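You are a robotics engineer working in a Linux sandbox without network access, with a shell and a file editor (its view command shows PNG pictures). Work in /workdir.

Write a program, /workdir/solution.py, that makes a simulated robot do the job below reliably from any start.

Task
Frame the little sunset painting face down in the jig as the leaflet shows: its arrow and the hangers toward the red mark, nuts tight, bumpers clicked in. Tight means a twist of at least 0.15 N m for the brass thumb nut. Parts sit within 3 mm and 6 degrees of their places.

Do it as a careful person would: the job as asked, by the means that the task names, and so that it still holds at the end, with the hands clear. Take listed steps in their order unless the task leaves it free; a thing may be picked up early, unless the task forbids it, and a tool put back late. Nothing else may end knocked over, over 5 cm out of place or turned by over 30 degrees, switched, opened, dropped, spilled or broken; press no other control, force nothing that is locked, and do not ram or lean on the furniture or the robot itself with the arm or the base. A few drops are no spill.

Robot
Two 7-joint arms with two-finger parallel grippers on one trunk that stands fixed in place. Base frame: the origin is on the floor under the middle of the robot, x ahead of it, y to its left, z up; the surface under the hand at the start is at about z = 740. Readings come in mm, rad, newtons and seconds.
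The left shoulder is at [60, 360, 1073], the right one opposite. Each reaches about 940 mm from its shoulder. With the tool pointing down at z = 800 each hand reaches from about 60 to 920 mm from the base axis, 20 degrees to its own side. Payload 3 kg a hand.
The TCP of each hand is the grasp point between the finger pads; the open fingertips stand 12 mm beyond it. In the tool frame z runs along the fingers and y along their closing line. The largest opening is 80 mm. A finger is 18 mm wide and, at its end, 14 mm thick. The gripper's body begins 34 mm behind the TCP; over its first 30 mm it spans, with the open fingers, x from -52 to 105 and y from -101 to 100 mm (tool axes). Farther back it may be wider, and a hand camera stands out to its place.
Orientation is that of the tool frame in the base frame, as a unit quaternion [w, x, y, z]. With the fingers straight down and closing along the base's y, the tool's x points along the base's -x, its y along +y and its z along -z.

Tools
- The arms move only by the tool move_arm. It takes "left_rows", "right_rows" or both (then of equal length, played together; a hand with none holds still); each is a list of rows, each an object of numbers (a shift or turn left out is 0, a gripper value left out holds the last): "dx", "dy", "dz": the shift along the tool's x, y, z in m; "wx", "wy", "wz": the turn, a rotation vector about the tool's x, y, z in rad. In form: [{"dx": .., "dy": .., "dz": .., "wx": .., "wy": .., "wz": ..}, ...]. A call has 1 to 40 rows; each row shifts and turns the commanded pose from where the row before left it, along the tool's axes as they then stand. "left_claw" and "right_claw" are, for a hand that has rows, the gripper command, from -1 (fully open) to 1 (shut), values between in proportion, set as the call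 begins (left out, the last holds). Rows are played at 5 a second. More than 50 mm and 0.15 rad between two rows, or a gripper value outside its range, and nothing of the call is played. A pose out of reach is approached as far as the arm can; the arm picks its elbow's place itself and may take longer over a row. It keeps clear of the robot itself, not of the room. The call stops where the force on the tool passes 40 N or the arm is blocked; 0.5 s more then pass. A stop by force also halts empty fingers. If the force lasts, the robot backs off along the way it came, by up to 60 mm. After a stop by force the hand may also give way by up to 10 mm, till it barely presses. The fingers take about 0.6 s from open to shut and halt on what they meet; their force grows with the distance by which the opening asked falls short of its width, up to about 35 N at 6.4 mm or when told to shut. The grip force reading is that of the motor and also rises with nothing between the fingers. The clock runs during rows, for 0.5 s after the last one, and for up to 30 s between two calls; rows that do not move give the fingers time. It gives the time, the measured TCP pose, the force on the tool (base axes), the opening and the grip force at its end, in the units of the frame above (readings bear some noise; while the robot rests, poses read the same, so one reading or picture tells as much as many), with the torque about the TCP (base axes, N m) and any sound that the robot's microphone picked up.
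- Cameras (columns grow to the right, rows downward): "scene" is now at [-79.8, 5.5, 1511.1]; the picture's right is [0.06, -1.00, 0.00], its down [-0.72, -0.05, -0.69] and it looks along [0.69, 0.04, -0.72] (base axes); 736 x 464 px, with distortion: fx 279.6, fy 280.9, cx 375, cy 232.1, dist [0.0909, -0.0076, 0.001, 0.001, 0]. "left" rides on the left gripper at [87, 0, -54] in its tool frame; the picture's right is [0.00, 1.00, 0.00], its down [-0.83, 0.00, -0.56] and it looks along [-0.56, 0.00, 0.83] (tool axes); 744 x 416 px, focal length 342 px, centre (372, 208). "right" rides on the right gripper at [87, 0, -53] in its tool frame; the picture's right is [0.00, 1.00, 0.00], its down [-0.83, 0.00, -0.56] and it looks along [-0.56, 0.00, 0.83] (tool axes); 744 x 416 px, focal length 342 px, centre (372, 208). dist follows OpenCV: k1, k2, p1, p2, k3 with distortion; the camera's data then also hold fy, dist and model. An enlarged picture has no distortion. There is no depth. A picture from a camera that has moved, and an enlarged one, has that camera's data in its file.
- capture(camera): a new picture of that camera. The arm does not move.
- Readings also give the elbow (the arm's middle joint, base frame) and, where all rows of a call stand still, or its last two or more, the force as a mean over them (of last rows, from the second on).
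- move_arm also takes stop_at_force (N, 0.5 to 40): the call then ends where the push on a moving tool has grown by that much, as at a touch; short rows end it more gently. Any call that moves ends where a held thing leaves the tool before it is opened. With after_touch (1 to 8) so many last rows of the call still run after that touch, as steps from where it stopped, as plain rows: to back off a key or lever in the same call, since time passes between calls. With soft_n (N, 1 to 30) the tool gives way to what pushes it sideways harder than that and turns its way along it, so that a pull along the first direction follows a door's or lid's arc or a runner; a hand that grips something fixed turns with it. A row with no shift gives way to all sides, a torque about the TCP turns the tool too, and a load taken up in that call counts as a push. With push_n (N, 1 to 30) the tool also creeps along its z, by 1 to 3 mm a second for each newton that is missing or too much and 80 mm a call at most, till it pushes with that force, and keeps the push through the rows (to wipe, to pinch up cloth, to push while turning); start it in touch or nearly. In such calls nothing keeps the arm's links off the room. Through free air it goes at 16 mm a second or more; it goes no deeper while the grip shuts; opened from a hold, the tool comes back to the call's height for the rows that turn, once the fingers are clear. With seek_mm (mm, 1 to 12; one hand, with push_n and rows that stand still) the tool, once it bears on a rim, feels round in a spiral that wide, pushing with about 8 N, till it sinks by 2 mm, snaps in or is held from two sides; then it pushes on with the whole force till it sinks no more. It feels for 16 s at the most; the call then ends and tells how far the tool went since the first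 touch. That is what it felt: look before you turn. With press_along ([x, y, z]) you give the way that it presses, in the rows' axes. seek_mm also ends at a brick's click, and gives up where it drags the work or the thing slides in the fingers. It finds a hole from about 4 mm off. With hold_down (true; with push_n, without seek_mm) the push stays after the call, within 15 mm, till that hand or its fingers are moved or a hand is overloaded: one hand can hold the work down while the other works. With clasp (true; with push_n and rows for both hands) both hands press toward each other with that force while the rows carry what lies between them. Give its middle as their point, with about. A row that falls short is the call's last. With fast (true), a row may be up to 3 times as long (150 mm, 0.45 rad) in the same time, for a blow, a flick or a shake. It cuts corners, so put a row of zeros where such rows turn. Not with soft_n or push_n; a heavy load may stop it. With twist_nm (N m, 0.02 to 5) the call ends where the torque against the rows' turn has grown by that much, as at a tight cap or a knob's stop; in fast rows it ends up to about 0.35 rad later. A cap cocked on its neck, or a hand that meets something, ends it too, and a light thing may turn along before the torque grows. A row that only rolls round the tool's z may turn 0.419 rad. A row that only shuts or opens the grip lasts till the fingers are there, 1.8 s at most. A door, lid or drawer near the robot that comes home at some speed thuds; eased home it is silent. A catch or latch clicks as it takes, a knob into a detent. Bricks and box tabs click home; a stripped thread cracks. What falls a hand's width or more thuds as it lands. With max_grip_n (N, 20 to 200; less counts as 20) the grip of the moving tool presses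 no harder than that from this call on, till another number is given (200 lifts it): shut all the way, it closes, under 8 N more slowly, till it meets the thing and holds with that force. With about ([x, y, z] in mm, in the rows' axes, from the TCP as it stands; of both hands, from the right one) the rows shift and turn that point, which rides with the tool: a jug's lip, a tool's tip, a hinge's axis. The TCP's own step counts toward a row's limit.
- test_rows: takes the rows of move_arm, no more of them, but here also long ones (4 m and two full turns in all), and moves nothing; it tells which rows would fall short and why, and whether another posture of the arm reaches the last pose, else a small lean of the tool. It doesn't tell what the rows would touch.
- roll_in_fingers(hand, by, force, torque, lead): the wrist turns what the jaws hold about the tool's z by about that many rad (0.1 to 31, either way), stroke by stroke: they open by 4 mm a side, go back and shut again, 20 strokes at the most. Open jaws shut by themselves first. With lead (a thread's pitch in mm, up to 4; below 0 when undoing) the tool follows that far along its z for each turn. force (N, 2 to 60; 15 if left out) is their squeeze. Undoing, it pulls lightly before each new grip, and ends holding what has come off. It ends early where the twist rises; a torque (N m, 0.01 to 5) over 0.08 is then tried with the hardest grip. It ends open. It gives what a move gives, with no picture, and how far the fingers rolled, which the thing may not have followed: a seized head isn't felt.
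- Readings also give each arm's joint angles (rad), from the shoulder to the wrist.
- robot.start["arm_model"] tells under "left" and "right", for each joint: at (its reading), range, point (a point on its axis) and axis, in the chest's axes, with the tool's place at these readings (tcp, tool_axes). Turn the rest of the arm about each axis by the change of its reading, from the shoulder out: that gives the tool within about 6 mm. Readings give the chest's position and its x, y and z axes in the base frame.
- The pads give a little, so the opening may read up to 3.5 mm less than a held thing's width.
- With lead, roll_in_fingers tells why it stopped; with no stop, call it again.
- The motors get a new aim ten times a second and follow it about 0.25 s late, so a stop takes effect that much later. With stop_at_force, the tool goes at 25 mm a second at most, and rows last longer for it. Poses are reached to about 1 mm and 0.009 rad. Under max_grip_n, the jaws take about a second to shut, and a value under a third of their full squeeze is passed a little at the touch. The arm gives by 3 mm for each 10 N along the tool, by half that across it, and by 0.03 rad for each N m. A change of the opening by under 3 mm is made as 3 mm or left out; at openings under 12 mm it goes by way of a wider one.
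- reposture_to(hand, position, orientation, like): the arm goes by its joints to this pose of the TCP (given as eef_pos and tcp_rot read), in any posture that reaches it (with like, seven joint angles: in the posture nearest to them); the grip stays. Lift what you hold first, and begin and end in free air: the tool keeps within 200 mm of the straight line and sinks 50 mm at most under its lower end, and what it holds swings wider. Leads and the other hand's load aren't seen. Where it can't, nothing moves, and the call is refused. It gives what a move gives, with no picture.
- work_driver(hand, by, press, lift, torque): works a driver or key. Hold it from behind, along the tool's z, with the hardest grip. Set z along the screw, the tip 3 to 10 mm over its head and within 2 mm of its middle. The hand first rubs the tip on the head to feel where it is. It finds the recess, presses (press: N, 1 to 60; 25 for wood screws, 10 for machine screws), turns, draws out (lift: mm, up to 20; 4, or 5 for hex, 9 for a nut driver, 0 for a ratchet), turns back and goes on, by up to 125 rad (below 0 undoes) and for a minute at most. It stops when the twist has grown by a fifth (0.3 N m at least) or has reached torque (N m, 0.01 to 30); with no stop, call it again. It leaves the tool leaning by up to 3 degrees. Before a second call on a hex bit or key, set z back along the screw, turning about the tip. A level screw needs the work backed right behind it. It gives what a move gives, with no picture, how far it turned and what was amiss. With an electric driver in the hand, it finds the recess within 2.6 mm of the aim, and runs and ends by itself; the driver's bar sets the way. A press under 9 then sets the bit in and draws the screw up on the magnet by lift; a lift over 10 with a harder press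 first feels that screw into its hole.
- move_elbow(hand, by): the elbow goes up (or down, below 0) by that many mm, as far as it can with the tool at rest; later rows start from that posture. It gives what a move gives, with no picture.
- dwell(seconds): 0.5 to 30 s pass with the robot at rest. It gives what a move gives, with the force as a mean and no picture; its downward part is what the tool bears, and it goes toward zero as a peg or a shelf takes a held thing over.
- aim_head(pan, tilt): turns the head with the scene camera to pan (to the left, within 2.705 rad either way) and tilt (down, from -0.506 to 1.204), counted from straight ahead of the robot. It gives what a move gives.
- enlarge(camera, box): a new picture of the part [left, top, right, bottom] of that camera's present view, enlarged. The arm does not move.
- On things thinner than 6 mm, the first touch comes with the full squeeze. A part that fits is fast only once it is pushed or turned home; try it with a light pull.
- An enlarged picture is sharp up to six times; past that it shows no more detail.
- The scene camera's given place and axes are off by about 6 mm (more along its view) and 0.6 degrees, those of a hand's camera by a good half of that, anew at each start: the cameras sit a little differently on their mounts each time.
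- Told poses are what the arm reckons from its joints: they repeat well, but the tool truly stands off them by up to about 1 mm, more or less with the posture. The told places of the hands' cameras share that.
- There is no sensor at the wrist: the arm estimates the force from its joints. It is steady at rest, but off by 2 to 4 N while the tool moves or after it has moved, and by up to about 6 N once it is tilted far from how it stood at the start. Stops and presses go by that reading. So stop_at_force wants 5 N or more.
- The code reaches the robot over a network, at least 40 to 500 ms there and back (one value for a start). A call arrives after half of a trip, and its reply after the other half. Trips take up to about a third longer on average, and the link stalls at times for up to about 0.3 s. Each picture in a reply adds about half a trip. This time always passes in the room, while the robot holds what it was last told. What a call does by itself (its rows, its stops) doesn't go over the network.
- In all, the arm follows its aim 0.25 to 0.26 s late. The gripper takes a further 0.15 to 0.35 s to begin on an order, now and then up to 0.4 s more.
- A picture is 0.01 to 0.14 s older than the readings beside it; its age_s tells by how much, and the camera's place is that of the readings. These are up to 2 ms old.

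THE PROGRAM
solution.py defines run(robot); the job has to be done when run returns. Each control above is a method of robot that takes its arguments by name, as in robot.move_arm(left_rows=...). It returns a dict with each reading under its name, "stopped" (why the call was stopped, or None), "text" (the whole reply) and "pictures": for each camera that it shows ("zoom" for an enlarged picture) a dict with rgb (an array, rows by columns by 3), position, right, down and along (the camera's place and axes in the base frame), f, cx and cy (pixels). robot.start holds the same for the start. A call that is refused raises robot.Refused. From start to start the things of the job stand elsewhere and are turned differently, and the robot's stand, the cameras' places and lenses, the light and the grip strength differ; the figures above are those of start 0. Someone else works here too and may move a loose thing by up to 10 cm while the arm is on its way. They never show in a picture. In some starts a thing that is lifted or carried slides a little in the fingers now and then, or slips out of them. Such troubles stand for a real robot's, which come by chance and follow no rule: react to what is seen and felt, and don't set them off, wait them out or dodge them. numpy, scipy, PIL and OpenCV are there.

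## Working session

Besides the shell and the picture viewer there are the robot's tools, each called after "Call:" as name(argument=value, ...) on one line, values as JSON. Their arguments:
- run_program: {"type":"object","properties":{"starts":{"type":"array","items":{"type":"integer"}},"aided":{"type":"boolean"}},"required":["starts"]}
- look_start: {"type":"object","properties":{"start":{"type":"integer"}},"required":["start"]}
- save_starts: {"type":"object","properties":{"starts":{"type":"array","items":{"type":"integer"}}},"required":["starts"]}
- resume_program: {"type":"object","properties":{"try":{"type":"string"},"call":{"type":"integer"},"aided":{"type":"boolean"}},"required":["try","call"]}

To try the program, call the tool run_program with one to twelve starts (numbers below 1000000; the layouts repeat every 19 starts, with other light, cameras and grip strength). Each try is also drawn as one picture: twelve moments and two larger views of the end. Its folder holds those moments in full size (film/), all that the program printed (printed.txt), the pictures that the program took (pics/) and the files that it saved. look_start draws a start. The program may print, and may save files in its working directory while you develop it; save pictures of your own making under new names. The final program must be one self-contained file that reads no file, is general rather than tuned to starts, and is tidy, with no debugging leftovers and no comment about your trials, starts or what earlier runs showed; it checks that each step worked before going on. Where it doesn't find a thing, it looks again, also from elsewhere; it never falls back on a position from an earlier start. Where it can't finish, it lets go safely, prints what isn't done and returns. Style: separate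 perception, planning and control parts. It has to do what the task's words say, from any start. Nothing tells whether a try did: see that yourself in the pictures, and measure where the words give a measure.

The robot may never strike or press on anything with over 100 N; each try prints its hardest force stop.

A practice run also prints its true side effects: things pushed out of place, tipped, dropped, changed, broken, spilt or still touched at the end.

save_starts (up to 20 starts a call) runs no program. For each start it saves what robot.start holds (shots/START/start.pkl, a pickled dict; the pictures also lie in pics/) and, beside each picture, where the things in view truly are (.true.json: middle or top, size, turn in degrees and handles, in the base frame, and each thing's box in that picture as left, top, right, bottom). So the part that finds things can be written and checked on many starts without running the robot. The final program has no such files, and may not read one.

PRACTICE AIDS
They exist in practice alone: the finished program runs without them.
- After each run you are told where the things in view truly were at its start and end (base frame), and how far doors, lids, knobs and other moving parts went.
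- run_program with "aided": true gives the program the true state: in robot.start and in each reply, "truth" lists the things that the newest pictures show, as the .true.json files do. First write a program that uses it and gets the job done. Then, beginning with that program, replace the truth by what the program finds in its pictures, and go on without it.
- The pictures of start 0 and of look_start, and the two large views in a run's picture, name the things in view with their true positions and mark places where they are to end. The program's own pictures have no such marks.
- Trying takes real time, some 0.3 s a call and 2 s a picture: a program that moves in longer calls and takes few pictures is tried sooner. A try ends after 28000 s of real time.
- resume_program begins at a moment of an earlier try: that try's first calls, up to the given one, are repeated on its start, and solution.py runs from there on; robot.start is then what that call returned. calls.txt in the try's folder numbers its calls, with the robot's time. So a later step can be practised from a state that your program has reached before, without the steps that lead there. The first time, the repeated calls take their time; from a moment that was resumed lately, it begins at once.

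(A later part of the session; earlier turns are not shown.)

```bash
cd /workdir; for s in 47; do grep -n -B7 -A1 "^Setback" runs/039_start$s/log.txt | cut -c1-140 | grep -v sighted | head -120; done
```

```text
4-  d001_examine_clip s=0.96 [ 0.4  1.2  0.  -0.  -0.   0.1]
5-  d002_examine_clip s=0.96 [ 0.1  0.3  0.  -0.  -0.   0. ]
6-  closed 13.3 14 [-0.38  0.    0.45]
7-  d003_load_clip s=0.95 [ 0.2  0.1  0.   0.  -0.2 -0.1]
8-STOP[58] reposture_to stopped (left hand): the held thing left the tool; the commanded pose is now the measured one
9-HEARD[58] thud
10-[59 d3] ! [555. 366. 865.]
11:Setback: the clip slipped out of the fingers.
12-[67 d5] hanger bar [750. 474. 761.] left lean 0 w26 -> ('bar', 0)
--
19-  down 24.66 [-1.6 -0.2  2.7]
20-  d010_load_hanger_bar s=0.56 [-10.7   0.1 -12.1   0.1   4.8   0.6]
21-  down 17.58 [-1.3 -2.2  2.4]
22-  d011_load_hanger_bar s=0.72 [-4.9  0.2 -9.5  0.1 -1.5 -1.1]
23-  down 8.24 [-2.9 -0.5  2.1]
24-[100 d11] ! [764. 156. 753.]
25-  d012_examine_hanger_bar s=0.84 [15.6 -0.5  0.  -0.  -0.  -0.1]
26:Setback: the hanger bar does not go down into the jig.
27-[117 d14] hanger bar [751. 473. 761.] left lean 0 w26 -> ('bar', 0)
--
275-[857 d168] nut [515. 180. 746.] left lean 0 w22 -> ('nut', 0)
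276-  d169_examine_nut s=0.79 [ 0.5 -1.7 -0.  -0.  -0.   0. ]
277-  d170_examine_nut s=0.87 [ 0.  -0.2 -0.  -0.   0.  -0. ]
278-  closed 20.3 21.8 [-0.03 -0.    0.17]
279-  d171_load_nut s=0.98 [ 0.  -0.1 -0.   0.   0.   0. ]
280-STOP[869] move_arm stopped in row 2 (left hand): the held thing left the tool; the commanded pose is now the measured one
281-[870 d171] ! [515. 178. 867.]
282:Setback: the nut slipped out of the fingers.
283-[879 d173] DRAG nut [569. 198. 758.] left lean 0
--
289-  touch -0.26 -4.0 [-3.  -1.6  9.1]
290-  dragged [  0.57 -19.09  -0.06] [ -0. -20.   0.] [-1.1  2.7 10.3]
291-  d177_examine_nut s=0.79 [-0.3  5.8 -0.  -0.  -0.   0. ]
292-[901 d177] nut [569. 183. 758.] right lean 46 w22 -> (array([582., -80., 762.]), 12)
293-  d178_examine_nut s=0.80 [ 0.1  1.7 -0.   0.   0.  -0. ]
294-  d179_examine_nut s=0.78 [ 0.1  0.  -0.  -0.   0.   0. ]
295-[909 d179] ! [569. 185. 758.]
296:Setback: something is in the way of the nut.
297-[919 d181] nut [570. 185. 758.] left lean 0 w22 -> ('nut', 0)
298-  d182_examine_nut s=0.79 [ -0.9  -1.6  11.    7.6 179.8   0. ]
299-[922 d182] nut [569. 183. 758.] right lean 46 w22 -> (array([582., -80., 762.]), 12)
300-  d183_examine_nut s=0.80 [-0.1  1.4 -0.  -0.   0.  -0. ]
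301-  d184_examine_nut s=0.77 [-0.1  0.1 -0.  -0.   0.  -0. ]
302-[929 d184] ! [569. 185. 758.]
303:Setback: something is in the way of the nut.
304-[939 d186] nut [570. 185. 758.] left lean 0 w22 -> ('nut', 0)
--
313-  d192_examine_nut s=0.60 [ 0.  -0.9  1.2  4.7 -0.   0. ]
314-  d193_examine_nut s=0.72 [-0.  -0.1 -0.4 -4.6  0.  -0. ]
315-  closed 19.6 21.87 [-1.76 -0.    1.6 ]
316-  d194_load_nut s=0.82 [-0.3  0.1  0.3  0.3  0.   0. ]
317-STOP[972] reposture_to stopped (left hand): the held thing left the tool; the commanded pose is now the measured one
318-HEARD[972] thud
319-[973 d194] ! [574. -89. 869.]
320:Setback: the nut slipped out of the fingers.
321-[983 d196] nut [562. -76. 754.] left lean 0 w22 -> ('nut', 0)
--
429-  seated 1.3
430-[1261 d256] DRAG bumper [ 917. -156.  748.] right lean 36
431-  d257_examine_bumper s=0.91 [-0.  -0.7  0.2  0.3 -2.3  0. ]
432-  touch 1.73 -1.5 [0.6 0.  6.3]
433-  dragged [-44.83  30.33  -0.87] [-45.4   31.05   0.  ] [ 2.6 -0.1 -0.3]
434-  d258_examine_bumper s=0.00 [ 0.1 -0.8  1.4 -2.7 -0.2 -0. ]
435-[1274 d258] ! [ 873. -125.  748.]
436:Setback: the bumper is not where it was.
437-[1283 d260] DRAG bumper [ 918. -156.  748.] right lean 36
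438-  d261_examine_bumper s=0.90 [ 0.  -0.2 -0.4  0.3  0.   0. ]
439-  touch 1.62 -1.5 [0.5 0.3 6. ]
440-  dragged [-44.94  30.31  -0.78] [-45.7  30.6   0. ] [2.  0.2 0.5]
441-  d262_examine_bumper s=0.00 [ 0.1 -1.4  1.1  0.3  0.  -0. ]
442-[1295 d262] ! [ 873. -126.  748.]
443:Setback: the bumper is not where it was.
444-[1304 d264] DRAG bumper [ 919. -157.  748.] right lean 36
445-  d265_examine_bumper s=0.90 [-0.   0.  -0.1  0.1  0.  -0. ]
446-  touch 2.08 -1.5 [-0.9 -0.4  8.7]
447-  dragged [-28.5   20.35  -1.12] [-28.49  20.33   0.  ] [2.5 0.9 1.2]
448-  d266_examine_bumper s=0.00 [ 0.  -0.1 -4.6 -1.6 -0.2  0. ]
449-[1316 d266] ! [ 890. -136.  748.]
450:Setback: the bumper is not where it was.
451-[1325 d268] DRAG bumper [ 919. -157.  748.] right lean 36
452-  d269_examine_bumper s=0.90 [ 0.  -0.1  0.1  0.2  0.  -0. ]
453-  touch 1.7 -1.5 [-0.7  1.6  4.7]
454-  dragged [-44.59  30.82  -0.7 ] [-45.15  31.41   0.  ] [ 1.9 -1.   0.7]
455-  d270_examine_bumper s=0.00 [ 0.5 -3.3  1.5  7.4  1.  -0. ]
456-[1337 d270] ! [ 875. -126.  748.]
457:Setback: the bumper is not where it was.
458-[1346 d272] DRAG bumper [ 926. -153.  748.] right lean 46
459-  d273_examine_bumper s=0.91 [ 0.1  0.3  0.3 -0.1  0.  -0. ]
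460-  touch 2.43 -1.5 [ 1.4 -0.5  6.5]
461-  dragged [-15.39  12.25  -1.57] [-16.  12.   0.] [ 3.1  0.8 -0.7]
462-  d274_examine_bumper s=0.28 [-0.  -1.5 -2.9  0.7 -0.  -0. ]
463-[1358 d274] ! [ 911. -141.  748.]
464:Setback: the bumper is not where it was.
465-[1363 d275] DRAG bumper [ 924. -156.  748.] right lean 46
466-  d276_examine_bumper s=0.91 [-0.1  0.2 -0.   0.2  0.  -0. ]
467-  touch 2.43 -1.5 [1.2 0.9 5.8]
468-  dragged [-28.01  22.34  -2.37] [-27.87  21.17   0.  ] [1.8 0.4 0.4]
469-  d277_examine_bumper s=0.00 [-0.   0.2  0.   7.3  0.9 -0. ]
470-[1375 d277] ! [ 896. -134.  748.]
471:Setback: the bumper is not where it was.
472-[1380 d278] DRAG bumper [ 924. -156.  748.] right lean 46
473-  d279_examine_bumper s=0.92 [ 0.   0.  -0.2  0.2  0.   0. ]
474-  touch 2.1 -1.5 [ 0.8 -0.7  5.5]
475-  dragged [-16.12  12.07  -1.  ] [-16.21  11.71   0.  ] [ 1.7 -0.8  0.9]
476-  d280_examine_bumper s=0.46 [  0.1  -3.6 -18.8  86.9   1.2   0. ]
477-[1392 d280] ! [ 908. -144.  748.]
478:Setback: the bumper is not where it was.
479-[1397 d281] DRAG bumper [ 925. -156.  748.] right lean 46
```

```bash
cd /workdir && ls src dev && wc -l src/*.py && cat dev/build.sh && ls runs | tail -12
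```

```text
dev:
ba.py
base0.py
build.sh
cal17.pkl
cal4.pkl
collect1.py
collect2.py
debug.py
dry.py
lib.py
m_bar.py
m_fing.py
m_jig.py
m_jig2.py
m_nut.py
m_small.py
measure.py
mont.py
off.py
stock
sub.py
t_small.py
x1.py
x10.py
x11.py
x12.py
x13.py
x2.py
x3.py
x4.py
x5.py
x6.py
x7.py
x8.py
x9.py
x_survey.py
xs.py

src:
a_geometry.py
b_shapes.py
c_parts.py
d_fit.py
e_detect.py
f_kinematics.py
g_world.py
h_plan.py
i_arm.py
j_crew.py
k_look.py
l_skills.py
m_job.py
   104 src/a_geometry.py
   204 src/b_shapes.py
   230 src/c_parts.py
   300 src/d_fit.py
   448 src/e_detect.py
    76 src/f_kinematics.py
   148 src/g_world.py
   412 src/h_plan.py
   200 src/i_arm.py
    69 src/j_crew.py
   184 src/k_look.py
   373 src/l_skills.py
   115 src/m_job.py
  2863 total
#!/bin/bash
# build.sh [extra files]: concatenates src parts (+ dev extras) into solution.py
cd /workdir; cat src/[a-z]_*.py "$@" > solution.py; python3 -c "import ast;ast.parse(open('solution.py').read())"; wc -l solution.py
036_start27
036_start29
036_start32
037_start29
038_start29
039_start38
039_start39
039_start41
039_start42
039_start45
039_start47
039_start49
```

```bash
cd /workdir && cat src/h_plan.py
```

```text
# =============================================================================
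# Planning: how to take hold of a part, and where to put it down.
# =============================================================================

@dataclass(eq=False)
class Grip:
    """The tool's pose in a part's frame, and the width of the part between the pads."""
    tool: np.ndarray
    width: float
    cost: float = 0.0


@dataclass(eq=False)
class Plan:
    """Which arm takes a part and how, and where it goes. Without a place, it is only put down elsewhere."""
    part: Part
    arm: object
    grip: Grip
    opening: float
    place: tuple = None
    goal: np.ndarray = None


@dataclass(eq=False)
class Drag:
    """Which arm sets its shut fingertips on a part, the tool's pose as they touch, and the way that they draw it."""
    part: Part
    arm: object
    tool: np.ndarray
    way: np.ndarray


def leaning(yaw, lean):
    """The tool pointing down, but leaning so that its camera rises."""
    return turn(Z, yaw) @ turn(Y, lean) @ DOWN


def grips_from_above(tip, yaws, width, cost=0.0):
    """Grips with the middle of the fingertips at a point of the part."""
    return [Grip(shift(*tip) @ shift(z=6 * abs(math.sin(math.radians(lean)))) @ leaning(yaw, lean)
                 @ shift(z=-FINGER_TIP), width, cost + abs(lean) / 15) for yaw in yaws for lean in (0, -12, 12, -24, 24)]


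# The grips with which a part can be built in.
GRIPS = {
    **{bar: [grip for x in (0, -30, 30, -55, 55) if abs(x) < bar.high[0] - 55
             for grip in grips_from_above((x, BAR_WIDTH / 2, 7), (0, 180), BAR_WIDTH, abs(x) / 20)] for bar in BARS},
    PEG: grips_from_above((0, 0, -0.5), (0, 180), 10.5) + grips_from_above((0, 0, -0.5), (90, 270), 22, 3),
    CLIP: grips_from_above((2, 0, 0), (0, 180), 14) + grips_from_above((2, 0, 1), (0, 180), 14, 2),
    NUT: grips_from_above((0, 0, 3), range(0, 360, 30), 21.8),
    PAINTING: grips_from_above((0, 0, 6.5), (0, 180), CROSSBAR),
    BUMPER: grips_from_above((0, 0, 1), range(0, 360, 30), 14),
}
# The lines along which the fingers can close on a part: a point, the direction, the width and a cost.
HANDLES = {
    **{bar: [((x, BAR_WIDTH / 2, 13), Y, BAR_WIDTH, abs(x) / 20) for x in (0, -30, 30, -50, 50)] for bar in BARS},
    PEG: [((0, 0, 0), X, 22, 0), ((0, 0, 0), Y, 10.5, 0.5), ((0, 0, 0), Z, 13, 0)],
    CLIP: [((x, 0, 2.85), Y, 14, abs(x - 2) / 15) for x in (2, 17, -9)]
          + [((4.3, 0, 2.85), X, 42, 0.5), ((6, 0, 2.85), Z, 5.7, 1)],
    NUT: [((0, 0, 5.5), Z, 11, 2)],
    BUMPER: [((0, 0, 0), Z, 17, 1)],
}
LEANS = (0, -7, 7, -14, 14, -24, 24, 36, 46)
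LEAN_LIMITS = (-32, 46)  # beyond these the camera or the hand's body meets the table


def handles(part):
    found = list(HANDLES.get(part.shape, ()))
    if part.shape in ROUND:
        up = part.pose[2, :3]
        yaws = range(0, 180, 30) if abs(up[2]) > 0.97 else [heading(up) + 90]
        middle = (0, 0, 7.1 if part.shape is NUT else 0)
        found += [(middle, turn(Z, yaw)[:3, 0], 2 * part.shape.high[0], 0) for yaw in yaws]
    return found


def lowest(shape, pose):
    return carry(pose, shape.corners)[:, 2].min()


def loose_grips(part):
    """The grips with which a part can be lifted as it lies."""
    grips = []
    for point, axis, width, cost in handles(part):
        point, line = carry(part.pose, point), part.pose[:3, :3] @ axis
        highest = point[2] + (1.5 if part.shape is PEG else -1)
        if abs(line[2]) < 0.2:
            highest, line = highest - abs(line[2]) * width / 2, unit(line * (1, 1, 0))
        for y, lean in itertools.product((line, -line) if abs(line[2]) < 0.35 else (), LEANS):
            z = unit(y * y[2] - Z)
            tool = from_axes(np.cross(y, z), y, z, point) @ turn(Y, lean) @ shift(z=-3)
            tips = lowest(finger_shape(round(width + 7)), tool)
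            least = max(0.0, lowest(part.shape, part.pose) + 1.3 - tips)
            grips += [Grip(inverse(part.pose) @ raised(tool, least + more), width, cost + abs(lean) / 25 + more / 3)
                      for more in np.arange(0, 8, 1.5) if tips + least + more < highest + 1.5 * (more == 0)]
    return grips


def opening_for(world, part, grip):
    """How far the fingers can be open on their way down to a grip, or None if they cannot get there."""
    for spare in (12, 7):
        if world.admits(part.pose @ grip.tool, grip.width + spare, part):
            return grip.width + spare
    return None


def habit(arm, tools):
    """A cost that keeps a new plan near the one that an arm is following, and off those that went wrong."""
    return np.array([0.3 * min(1.0, angle_apart(tool, arm.pose) / 20) + 0.3 * arm.parked
                     + sum(distance(tool, bad) < 12 and angle_apart(tool, bad) < 18 for bad in arm.mishaps)
                     for tool in tools])


def upright(part):
    """Whether a part stands as it is built in, but for its heading."""
    _, lack, angle = stance(part)
    return lack == 0 and angle < 15


def plan_direct(world, arms, part, places):
    """A grip with which one arm can both take a part and build it in at one of the places."""
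    if not upright(part):
        return None
    if part.pose[2, 2] < 0:
        part.pose = part.pose @ turn(X, 180)
    spins = range(0, 360, 30) if part.shape in ROUND else (0, 180) if part.shape is PEG else (0,)
    ends = [(place, world.goal(place) @ turn(Z, spin)) for place in places for spin in spins]
    grips = GRIPS[part.shape]
    picks = np.array([part.pose @ grip.tool for grip in grips])
    costs = []
    for arm in arms:
        pick = arm.chain.solve(picks)[1] + [grip.cost for grip in grips] + habit(arm, picks)
        seat = arm.chain.solve([goal @ grip.tool for grip in grips for _, goal in ends])[1]
        costs.append(pick[:, None] + 2 * seat.reshape(len(grips), -1))
    costs, openings = np.array(costs), {}
    for a, g, e in zip(*np.unravel_index(np.argsort(costs, axis=None), costs.shape)):
        if costs[a, g, e] > 12:
            break
        if g not in openings:
            openings[g] = opening_for(world, part, grips[g])
        if openings[g] and world.admits(raised(ends[e][1] @ grips[g].tool, 8), grips[g].width + 8, part):
            return Plan(part, arms[a], grips[g], openings[g], *ends[e])
    return None


def rests(shape, grip):
    """The ways to put down a part in a grip: the quarter turns that it then lacks,
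    the tool's lean, and the angle by which the part has to settle by itself."""
    for up, lack in stances(shape, np.cross(grip.tool[:3, 1], Z)):
        x, y, z = up @ grip.tool[:3, :3]
        needed = math.degrees(math.atan2(x, -z))
        lean = float(np.clip(needed, *LEAN_LIMITS))
        if abs(y) < 0.25 and abs(needed - lean) < 15:
            yield lack, lean, abs(needed - lean)


def pick_options(world, arms, part):
    """The ways to lift a part and put it down again, the best first: the quarter turns
    that it then lacks, a plan without a goal, and the tool's lean at the end."""
    grips, options, openings = loose_grips(part), [], {}
    picks = [part.pose @ grip.tool for grip in grips]
    for arm in arms if grips else ():
        for grip, strain in zip(grips, arm.chain.solve(picks)[1] + habit(arm, picks)):
            options += [(20 * lack + settling / 4 + abs(lean) / 40 + grip.cost + strain, lack, arm, grip, lean)
                        for lack, lean, settling in rests(part.shape, grip) if strain < 9]
    for _, lack, arm, grip, lean in sorted(options, key=lambda option: option[0]):
        if grip not in openings:
            openings[grip] = opening_for(world, part, grip)
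        if openings[grip]:
            yield lack, Plan(part, arm, grip, openings[grip]), lean


def landings(world, plan, lean, spots):
    """The poses in which a plan's arm can let its part go at the spots, the best first.
    spots are pairs of a point and a cost."""
    part, grip = plan.part, plan.grip
    goal = set_down(part.shape, leaning(0, lean) @ inverse(grip.tool), (0, 0, 0.3)).pose
    goal = raised(goal, max(0.0, 1.3 - lowest(finger_shape(round(grip.width)), goal @ grip.tool)))
    goals = [shift(*point) @ turn(Z, yaw) @ goal for point, _ in spots for yaw in range(0, 360, 30)]
    if goals:
        costs = plan.arm.chain.solve(np.array(goals) @ grip.tool)[1] + np.repeat([cost for _, cost in spots], 12)
        for k in np.argsort(costs):
            if (costs[k] < 14 and world.admits(goals[k] @ grip.tool, grip.width + 14, part)
                    and world.clearance(Body(part.shape, raised(goals[k], 8)), part) > 6):
                yield goals[k], spots[k // 12][0]


def rated_spots(world, part, takers):
    """The free spots, each with a cost that is low if it is roomy, near and easy for one of the takers."""
    spots = world.free_spots(part, hook_room(world))
    if not spots:
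        return []
    tools = [shift(*point + 15 * Z) @ leaning(yaw, 0) for point, _ in spots for yaw in (-60, 0, 60)]
    strains = np.min([arm.chain.solve(tools)[1].reshape(-1, 3).min(1) for arm in takers], axis=0)
    return [(point, min(strain, 6) + max(0, 55 - room) / 12 + np.linalg.norm(point - part.middle) / 400)
            for (point, room), strain in zip(spots, strains)]


@contextlib.contextmanager
def supposing(part, pose):
    """Lets the planning try out a part at another pose."""
    before, part.pose = part.pose, pose
    try:
        yield
    finally:
        part.pose = before


def plan_shift(world, arms, part, places=None):
    """A way to put a part down at a free spot, as nearly upright as can be. If it is
    due at one of the places, it has to be a step nearer to that from there."""
    def leads_on(goal, ground, lack):
        with supposing(part, laid_flat(Body(part.shape, goal), ground).pose):
            if lack:
                return next(pick_options(world, arms, part), (lack,))[0] < lack
            return plan_direct(world, arms, part, places) is not None

    seats = [world.goal(place) @ shift(z=15) @ leaning(yaw, 0) for place in places or () for yaw in range(0, 360, 90)]
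    takers = [arm for arm in arms if seats and arm.chain.solve(seats)[1].min() < 4] or arms
    spots, tried = rated_spots(world, part, takers), collections.Counter()
    for lack, plan, lean in pick_options(world, arms, part):
        tried[plan.arm, lack] += 1
        if tried[plan.arm, lack] <= 2:
            for goal, point in itertools.islice(landings(world, plan, lean, spots), 12):
                if not places or leads_on(goal, point[2], lack):
                    plan.goal = goal
                    return plan
    return None


def plan_room(world, arms, part):
    """A move that takes away a neighbour that keeps the fingers from a part."""
    gaps = {other: part.clearance(other, 60) for other in world.loose
            if other is not part and other.certain and other.shape in HANDLES}
    for other in sorted((other for other in gaps if gaps[other] < 60), key=gaps.get):
        with supposing(other, raised(other.pose, -200)):
            helps = any(pick_options(world, arms, part))
        plan = helps and plan_shift(world, arms, other)
        if plan:
            return plan
    return None


def touches(world, arms, part):
    """The arms and the poses with which shut fingertips can rest on a part, the best first."""
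    fingers, options = finger_shape(0), []
    spots = [part.middle] + [carry(part.pose, (x, 0, 2.85)) for x in (-8, 16) if part.shape is CLIP]
    for yaw, lean, aside, spot in itertools.product(range(0, 360, 30), LEANS, (0, -9, 9), spots):
        corners = carry(leaning(yaw, lean), fingers.corners)
        tip = corners[corners[:, 2] < corners[:, 2].min() + 0.01].mean(0)
        top = np.r_[spot[:2], ground_under(spot + 30 * Z, [part], world.table)]
        options.append((abs(lean) / 15 + abs(aside) / 6 + np.linalg.norm(spot - part.middle) / 10,
                        shift(*top - tip) @ leaning(yaw, lean) @ shift(y=aside)))
    tools = [tool for _, tool in options]
    rated = [(cost + strain, arm, tool) for arm in arms
             for (cost, tool), strain in zip(options, arm.chain.solve(tools)[1] + habit(arm, tools)) if strain < 9]
    for _, arm, tool in sorted(rated, key=lambda option: option[0]):
        if Body(fingers, tool).clearance(part) > -2 and world.admits(raised(tool, -1), 0, part):
            yield arm, tool


def drag_ways(world, arms, part):
    """The ways along which a part can slide into the open: first those that end where it can be gripped."""
    others = [body for body in world.bodies(part) if body.clearance(part, 140) < 140]
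    ground = ground_under(part.middle, others, world.table)
    walls = [Solid(np.vstack([corners, corners - 100 * Z])) for body in others for solid in body.shape.solids
             for corners in [carry(body.pose, solid.corners)] if corners[:, 2].max() > ground + 2]
    feelers, turns, options = carry(part.pose, part.shape.feelers), range(0, 360, 15), []
    if part.shape in ROUND and stance(part)[1] == 1:
        turns = heading(part.pose[:3, 2]) + np.array([-15, 0, 15, 165, 180, 195])
    for degrees, length in itertools.product(turns, (20, 35, 55, 80, 110)):
        way = length * turn(Z, degrees)[:3, 0]
        end = part.middle + way
        gaps = [min([24] + [wall.gap(feelers + k * way).min() for wall in walls]) for k in np.linspace(0, 1, length // 5)]
        level = np.ptp([ground, *ground_under(end + ring(circle(part.shape.radius), 0), others, world.table)]) < 2
        if min(gaps) >= min(gaps[0], 2) - 0.5 and level and world.top.gap(end[None])[0] < 0:
            stretch = min(np.linalg.norm((end - arm.chain.points[0])[:2]) for arm in arms)
            options.append((length / 8 - gaps[-1] + max(0, stretch - 740), way))
    ways = [way for _, way in sorted(options, key=lambda option: option[0])[:20]]
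    for way in ways:
        with supposing(part, laid_flat(Body(part.shape, shift(*way) @ part.pose), ground).pose):
            good = any(pick_options(world, arms, part))
        if good:
            yield way
    yield from ways


def plan_drag(world, arms, part):
    """A way to draw a small part into the open."""
    holds = list(itertools.islice(touches(world, arms, part), 25)) if part.shape in LIES else ()
    for way in drag_ways(world, arms, part) if holds else ():
        for arm, tool in holds:
            path = [shift(*way * k - Z) @ tool for k in (0.25, 0.5, 0.75, 1)]
            if arm.chain.solve(path)[1].max() < 9 and all(world.admits(pose, 0, part, heights=(0, 25)) for pose in path):
                return Drag(part, arm, tool, way)
    return None


def plan_for(world, arms, parts, places=None):
    """The next move that brings one of the parts to one of the places, or nearer to it.
    Without places, the move that gets it out of the way."""
    parts = sorted(parts, key=lambda part: (part.failures, part.middle[1]))
    plans = itertools.chain((plan_direct(world, arms, part, places) for part in parts if places),
                            (plan_shift(world, arms, part, places) for part in parts),
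                            (plan_room(world, arms, part) for part in parts),
                            (plan_drag(world, arms, part) for part in parts))
    plan = next(filter(None, plans), None)
    if plan is None:
        parts[0].failures += 1
        raise Setback(f"neither hand gets at the {NAMES[parts[0].shape]}", parts[0].middle)
    return plan


def plan_upright(world, arms, point, opening, *but):
    """The arm and the pose with which the tool stands upright at a point most easily."""
    tools = [shift(*point) @ leaning(yaw, 0) for yaw in range(0, 360, 30)]
    options = [(cost, arm, tool) for arm in arms
               for cost, tool in zip(arm.chain.solve(tools)[1] + habit(arm, tools), tools) if np.isfinite(cost)]
    for _, arm, tool in sorted(options, key=lambda option: option[0]):
        if world.admits(raised(tool, 3), opening, *but):
            return arm, tool
    raise Setback("neither hand gets at the frame", point)


def sight(target, span, yaw, lean):
    """The tool's pose from which its camera looks at a target, leaning from the vertical."""
    camera = leaning(yaw, angle_between(CAMERA[:3, 2], Z) - lean) @ CAMERA
    return placed(camera, target) @ shift(z=-span) @ inverse(CAMERA)


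def plan_sight(world, arms, target, span, ways):
    """The arm and pose that look at a target most easily. ways are triples of yaw, lean and cost."""
    tools = [sight(target, span, yaw, lean) for yaw, lean, _ in ways]
    options = []
    for arm in arms:
        joints, strain = arm.chain.solve(tools)
        costs = strain + [cost for *_, cost in ways] + 0.1 * np.abs(joints - arm.joints).max(1)
        options += [(cost, arm, tool) for cost, tool in zip(costs, tools) if np.isfinite(cost)]
    for _, arm, tool in sorted(options, key=lambda option: option[0]):
        if world is None or world.clearance(Body(PALM, tool), beyond=30) >= 30:
            return arm, tool
    return None, None


def from_above(yaw):
    return [(yaw, lean, (lean / 15) ** 2) for lean in range(-30, 31, 10)]


def slanting(yaw, lean):
    return [(yaw + turned, lean + more, abs(turned) / 20 + more / 10) for turned in (-20, 0, 20) for more in (0, 10, 20)]


# The painting lies face up on its rack. One hand hooks a finger under its end, tips it up,
# grips it and holds it out. The other takes it by the crossbar on its back.

def pitched(pitch):
    """The tool pointing along x and pitched down, with one finger above the other."""
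    along, _, up = turn(Y, pitch)[:3, :3].T
    return from_axes(np.cross(up, along), up, along)


def hook_path(painting, aside):
    """The tool's poses that put the lower finger under the painting's right end, and tip it up."""
    inward = painting.pose[:3, 1] * np.sign(painting.pose[1, 1])
    edge = (shift(*painting.pose[:3, 3] - PAINTING_THICKNESS * Z) @ turn(Z, heading(inward))
            @ shift(-PAINTING_HALF[1], aside))
    pivot, depth, steep, flat = PAINTING_HALF[1] + 46.7, 10.0, 48.0, 26.0

    def tool(tilt, pitch, below=0.0, back=0.0):
        prop = carry(shift(pivot) @ turn(Y, tilt), (depth - back - pivot, 0, -below))
        return edge @ shift(*prop) @ pitched(pitch) @ shift(0, 40, 6.5)

    return ([tool(0, steep, -22, 50), tool(0, steep, 3, depth + 4), tool(0, steep, 3)]
            + [tool(11 * k, steep + (flat - steep) * k) for k in np.linspace(0, 1, 5)])


def hook_bodies(painting, aside):
    return [Body(shape, tool) for tool in hook_path(painting, aside) for shape in (finger_shape(80), PALM)]


def hook_room(world):
    """The space that is to be kept free for taking the painting off its rack."""
    return [body for part in world.loose if part.shape is PAINTING and not upright(part) for body in hook_bodies(part, 0)]


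def plan_hook(world, arms, painting):
    """The arm that hooks the painting, how far aside from the middle of its end, and the parts in the way."""
    options = []
    for arm, aside in itertools.product(arms, (0, -15, 15, -30, 30)):
        strain = arm.chain.solve(hook_path(painting, aside))[1].max()
        touched = [other for other in world.bodies(painting) if np.isfinite(strain)
                   and min(body.clearance(other, 5) for body in hook_bodies(painting, aside)) < 3]
        if np.isfinite(strain) and all(other in world.loose for other in touched):
            options.append((strain + abs(aside) / 15 + 4 * len(touched), arm, aside, touched))
    return min(options, key=lambda option: option[0])[1:] if options else None


def plan_handover(world, giver, taker):
    """Where one arm holds the painting out, and the grip with which the other takes it."""
    tools = np.array([shift(x, 0, world.table + 280) @ turn(Z, yaw) @ pitched(pitch) @ turn(Z, 180)
                      for x in (500, 600, 700) for yaw in (-30, 0, 30, 45, 60) for pitch in (30, 45)])
    joints, strain = giver.chain.solve(tools)
    strain = strain + 0.5 * np.abs(joints - giver.joints).max(1)
    options = []
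    for grip in GRIPS[PAINTING]:
        seat = taker.chain.solve([world.goal(("painting", 0)) @ grip.tool])[1][0]
        costs = strain + grip.cost + 2 * seat + np.maximum(
            *(taker.chain.solve(tools @ giver.load.pose @ grip.tool @ shift(z=-back))[1] for back in (0, 100)))
        options.append((costs.min(), tools[costs.argmin()], grip))
    return min(options, key=lambda option: option[0])[1:]
```

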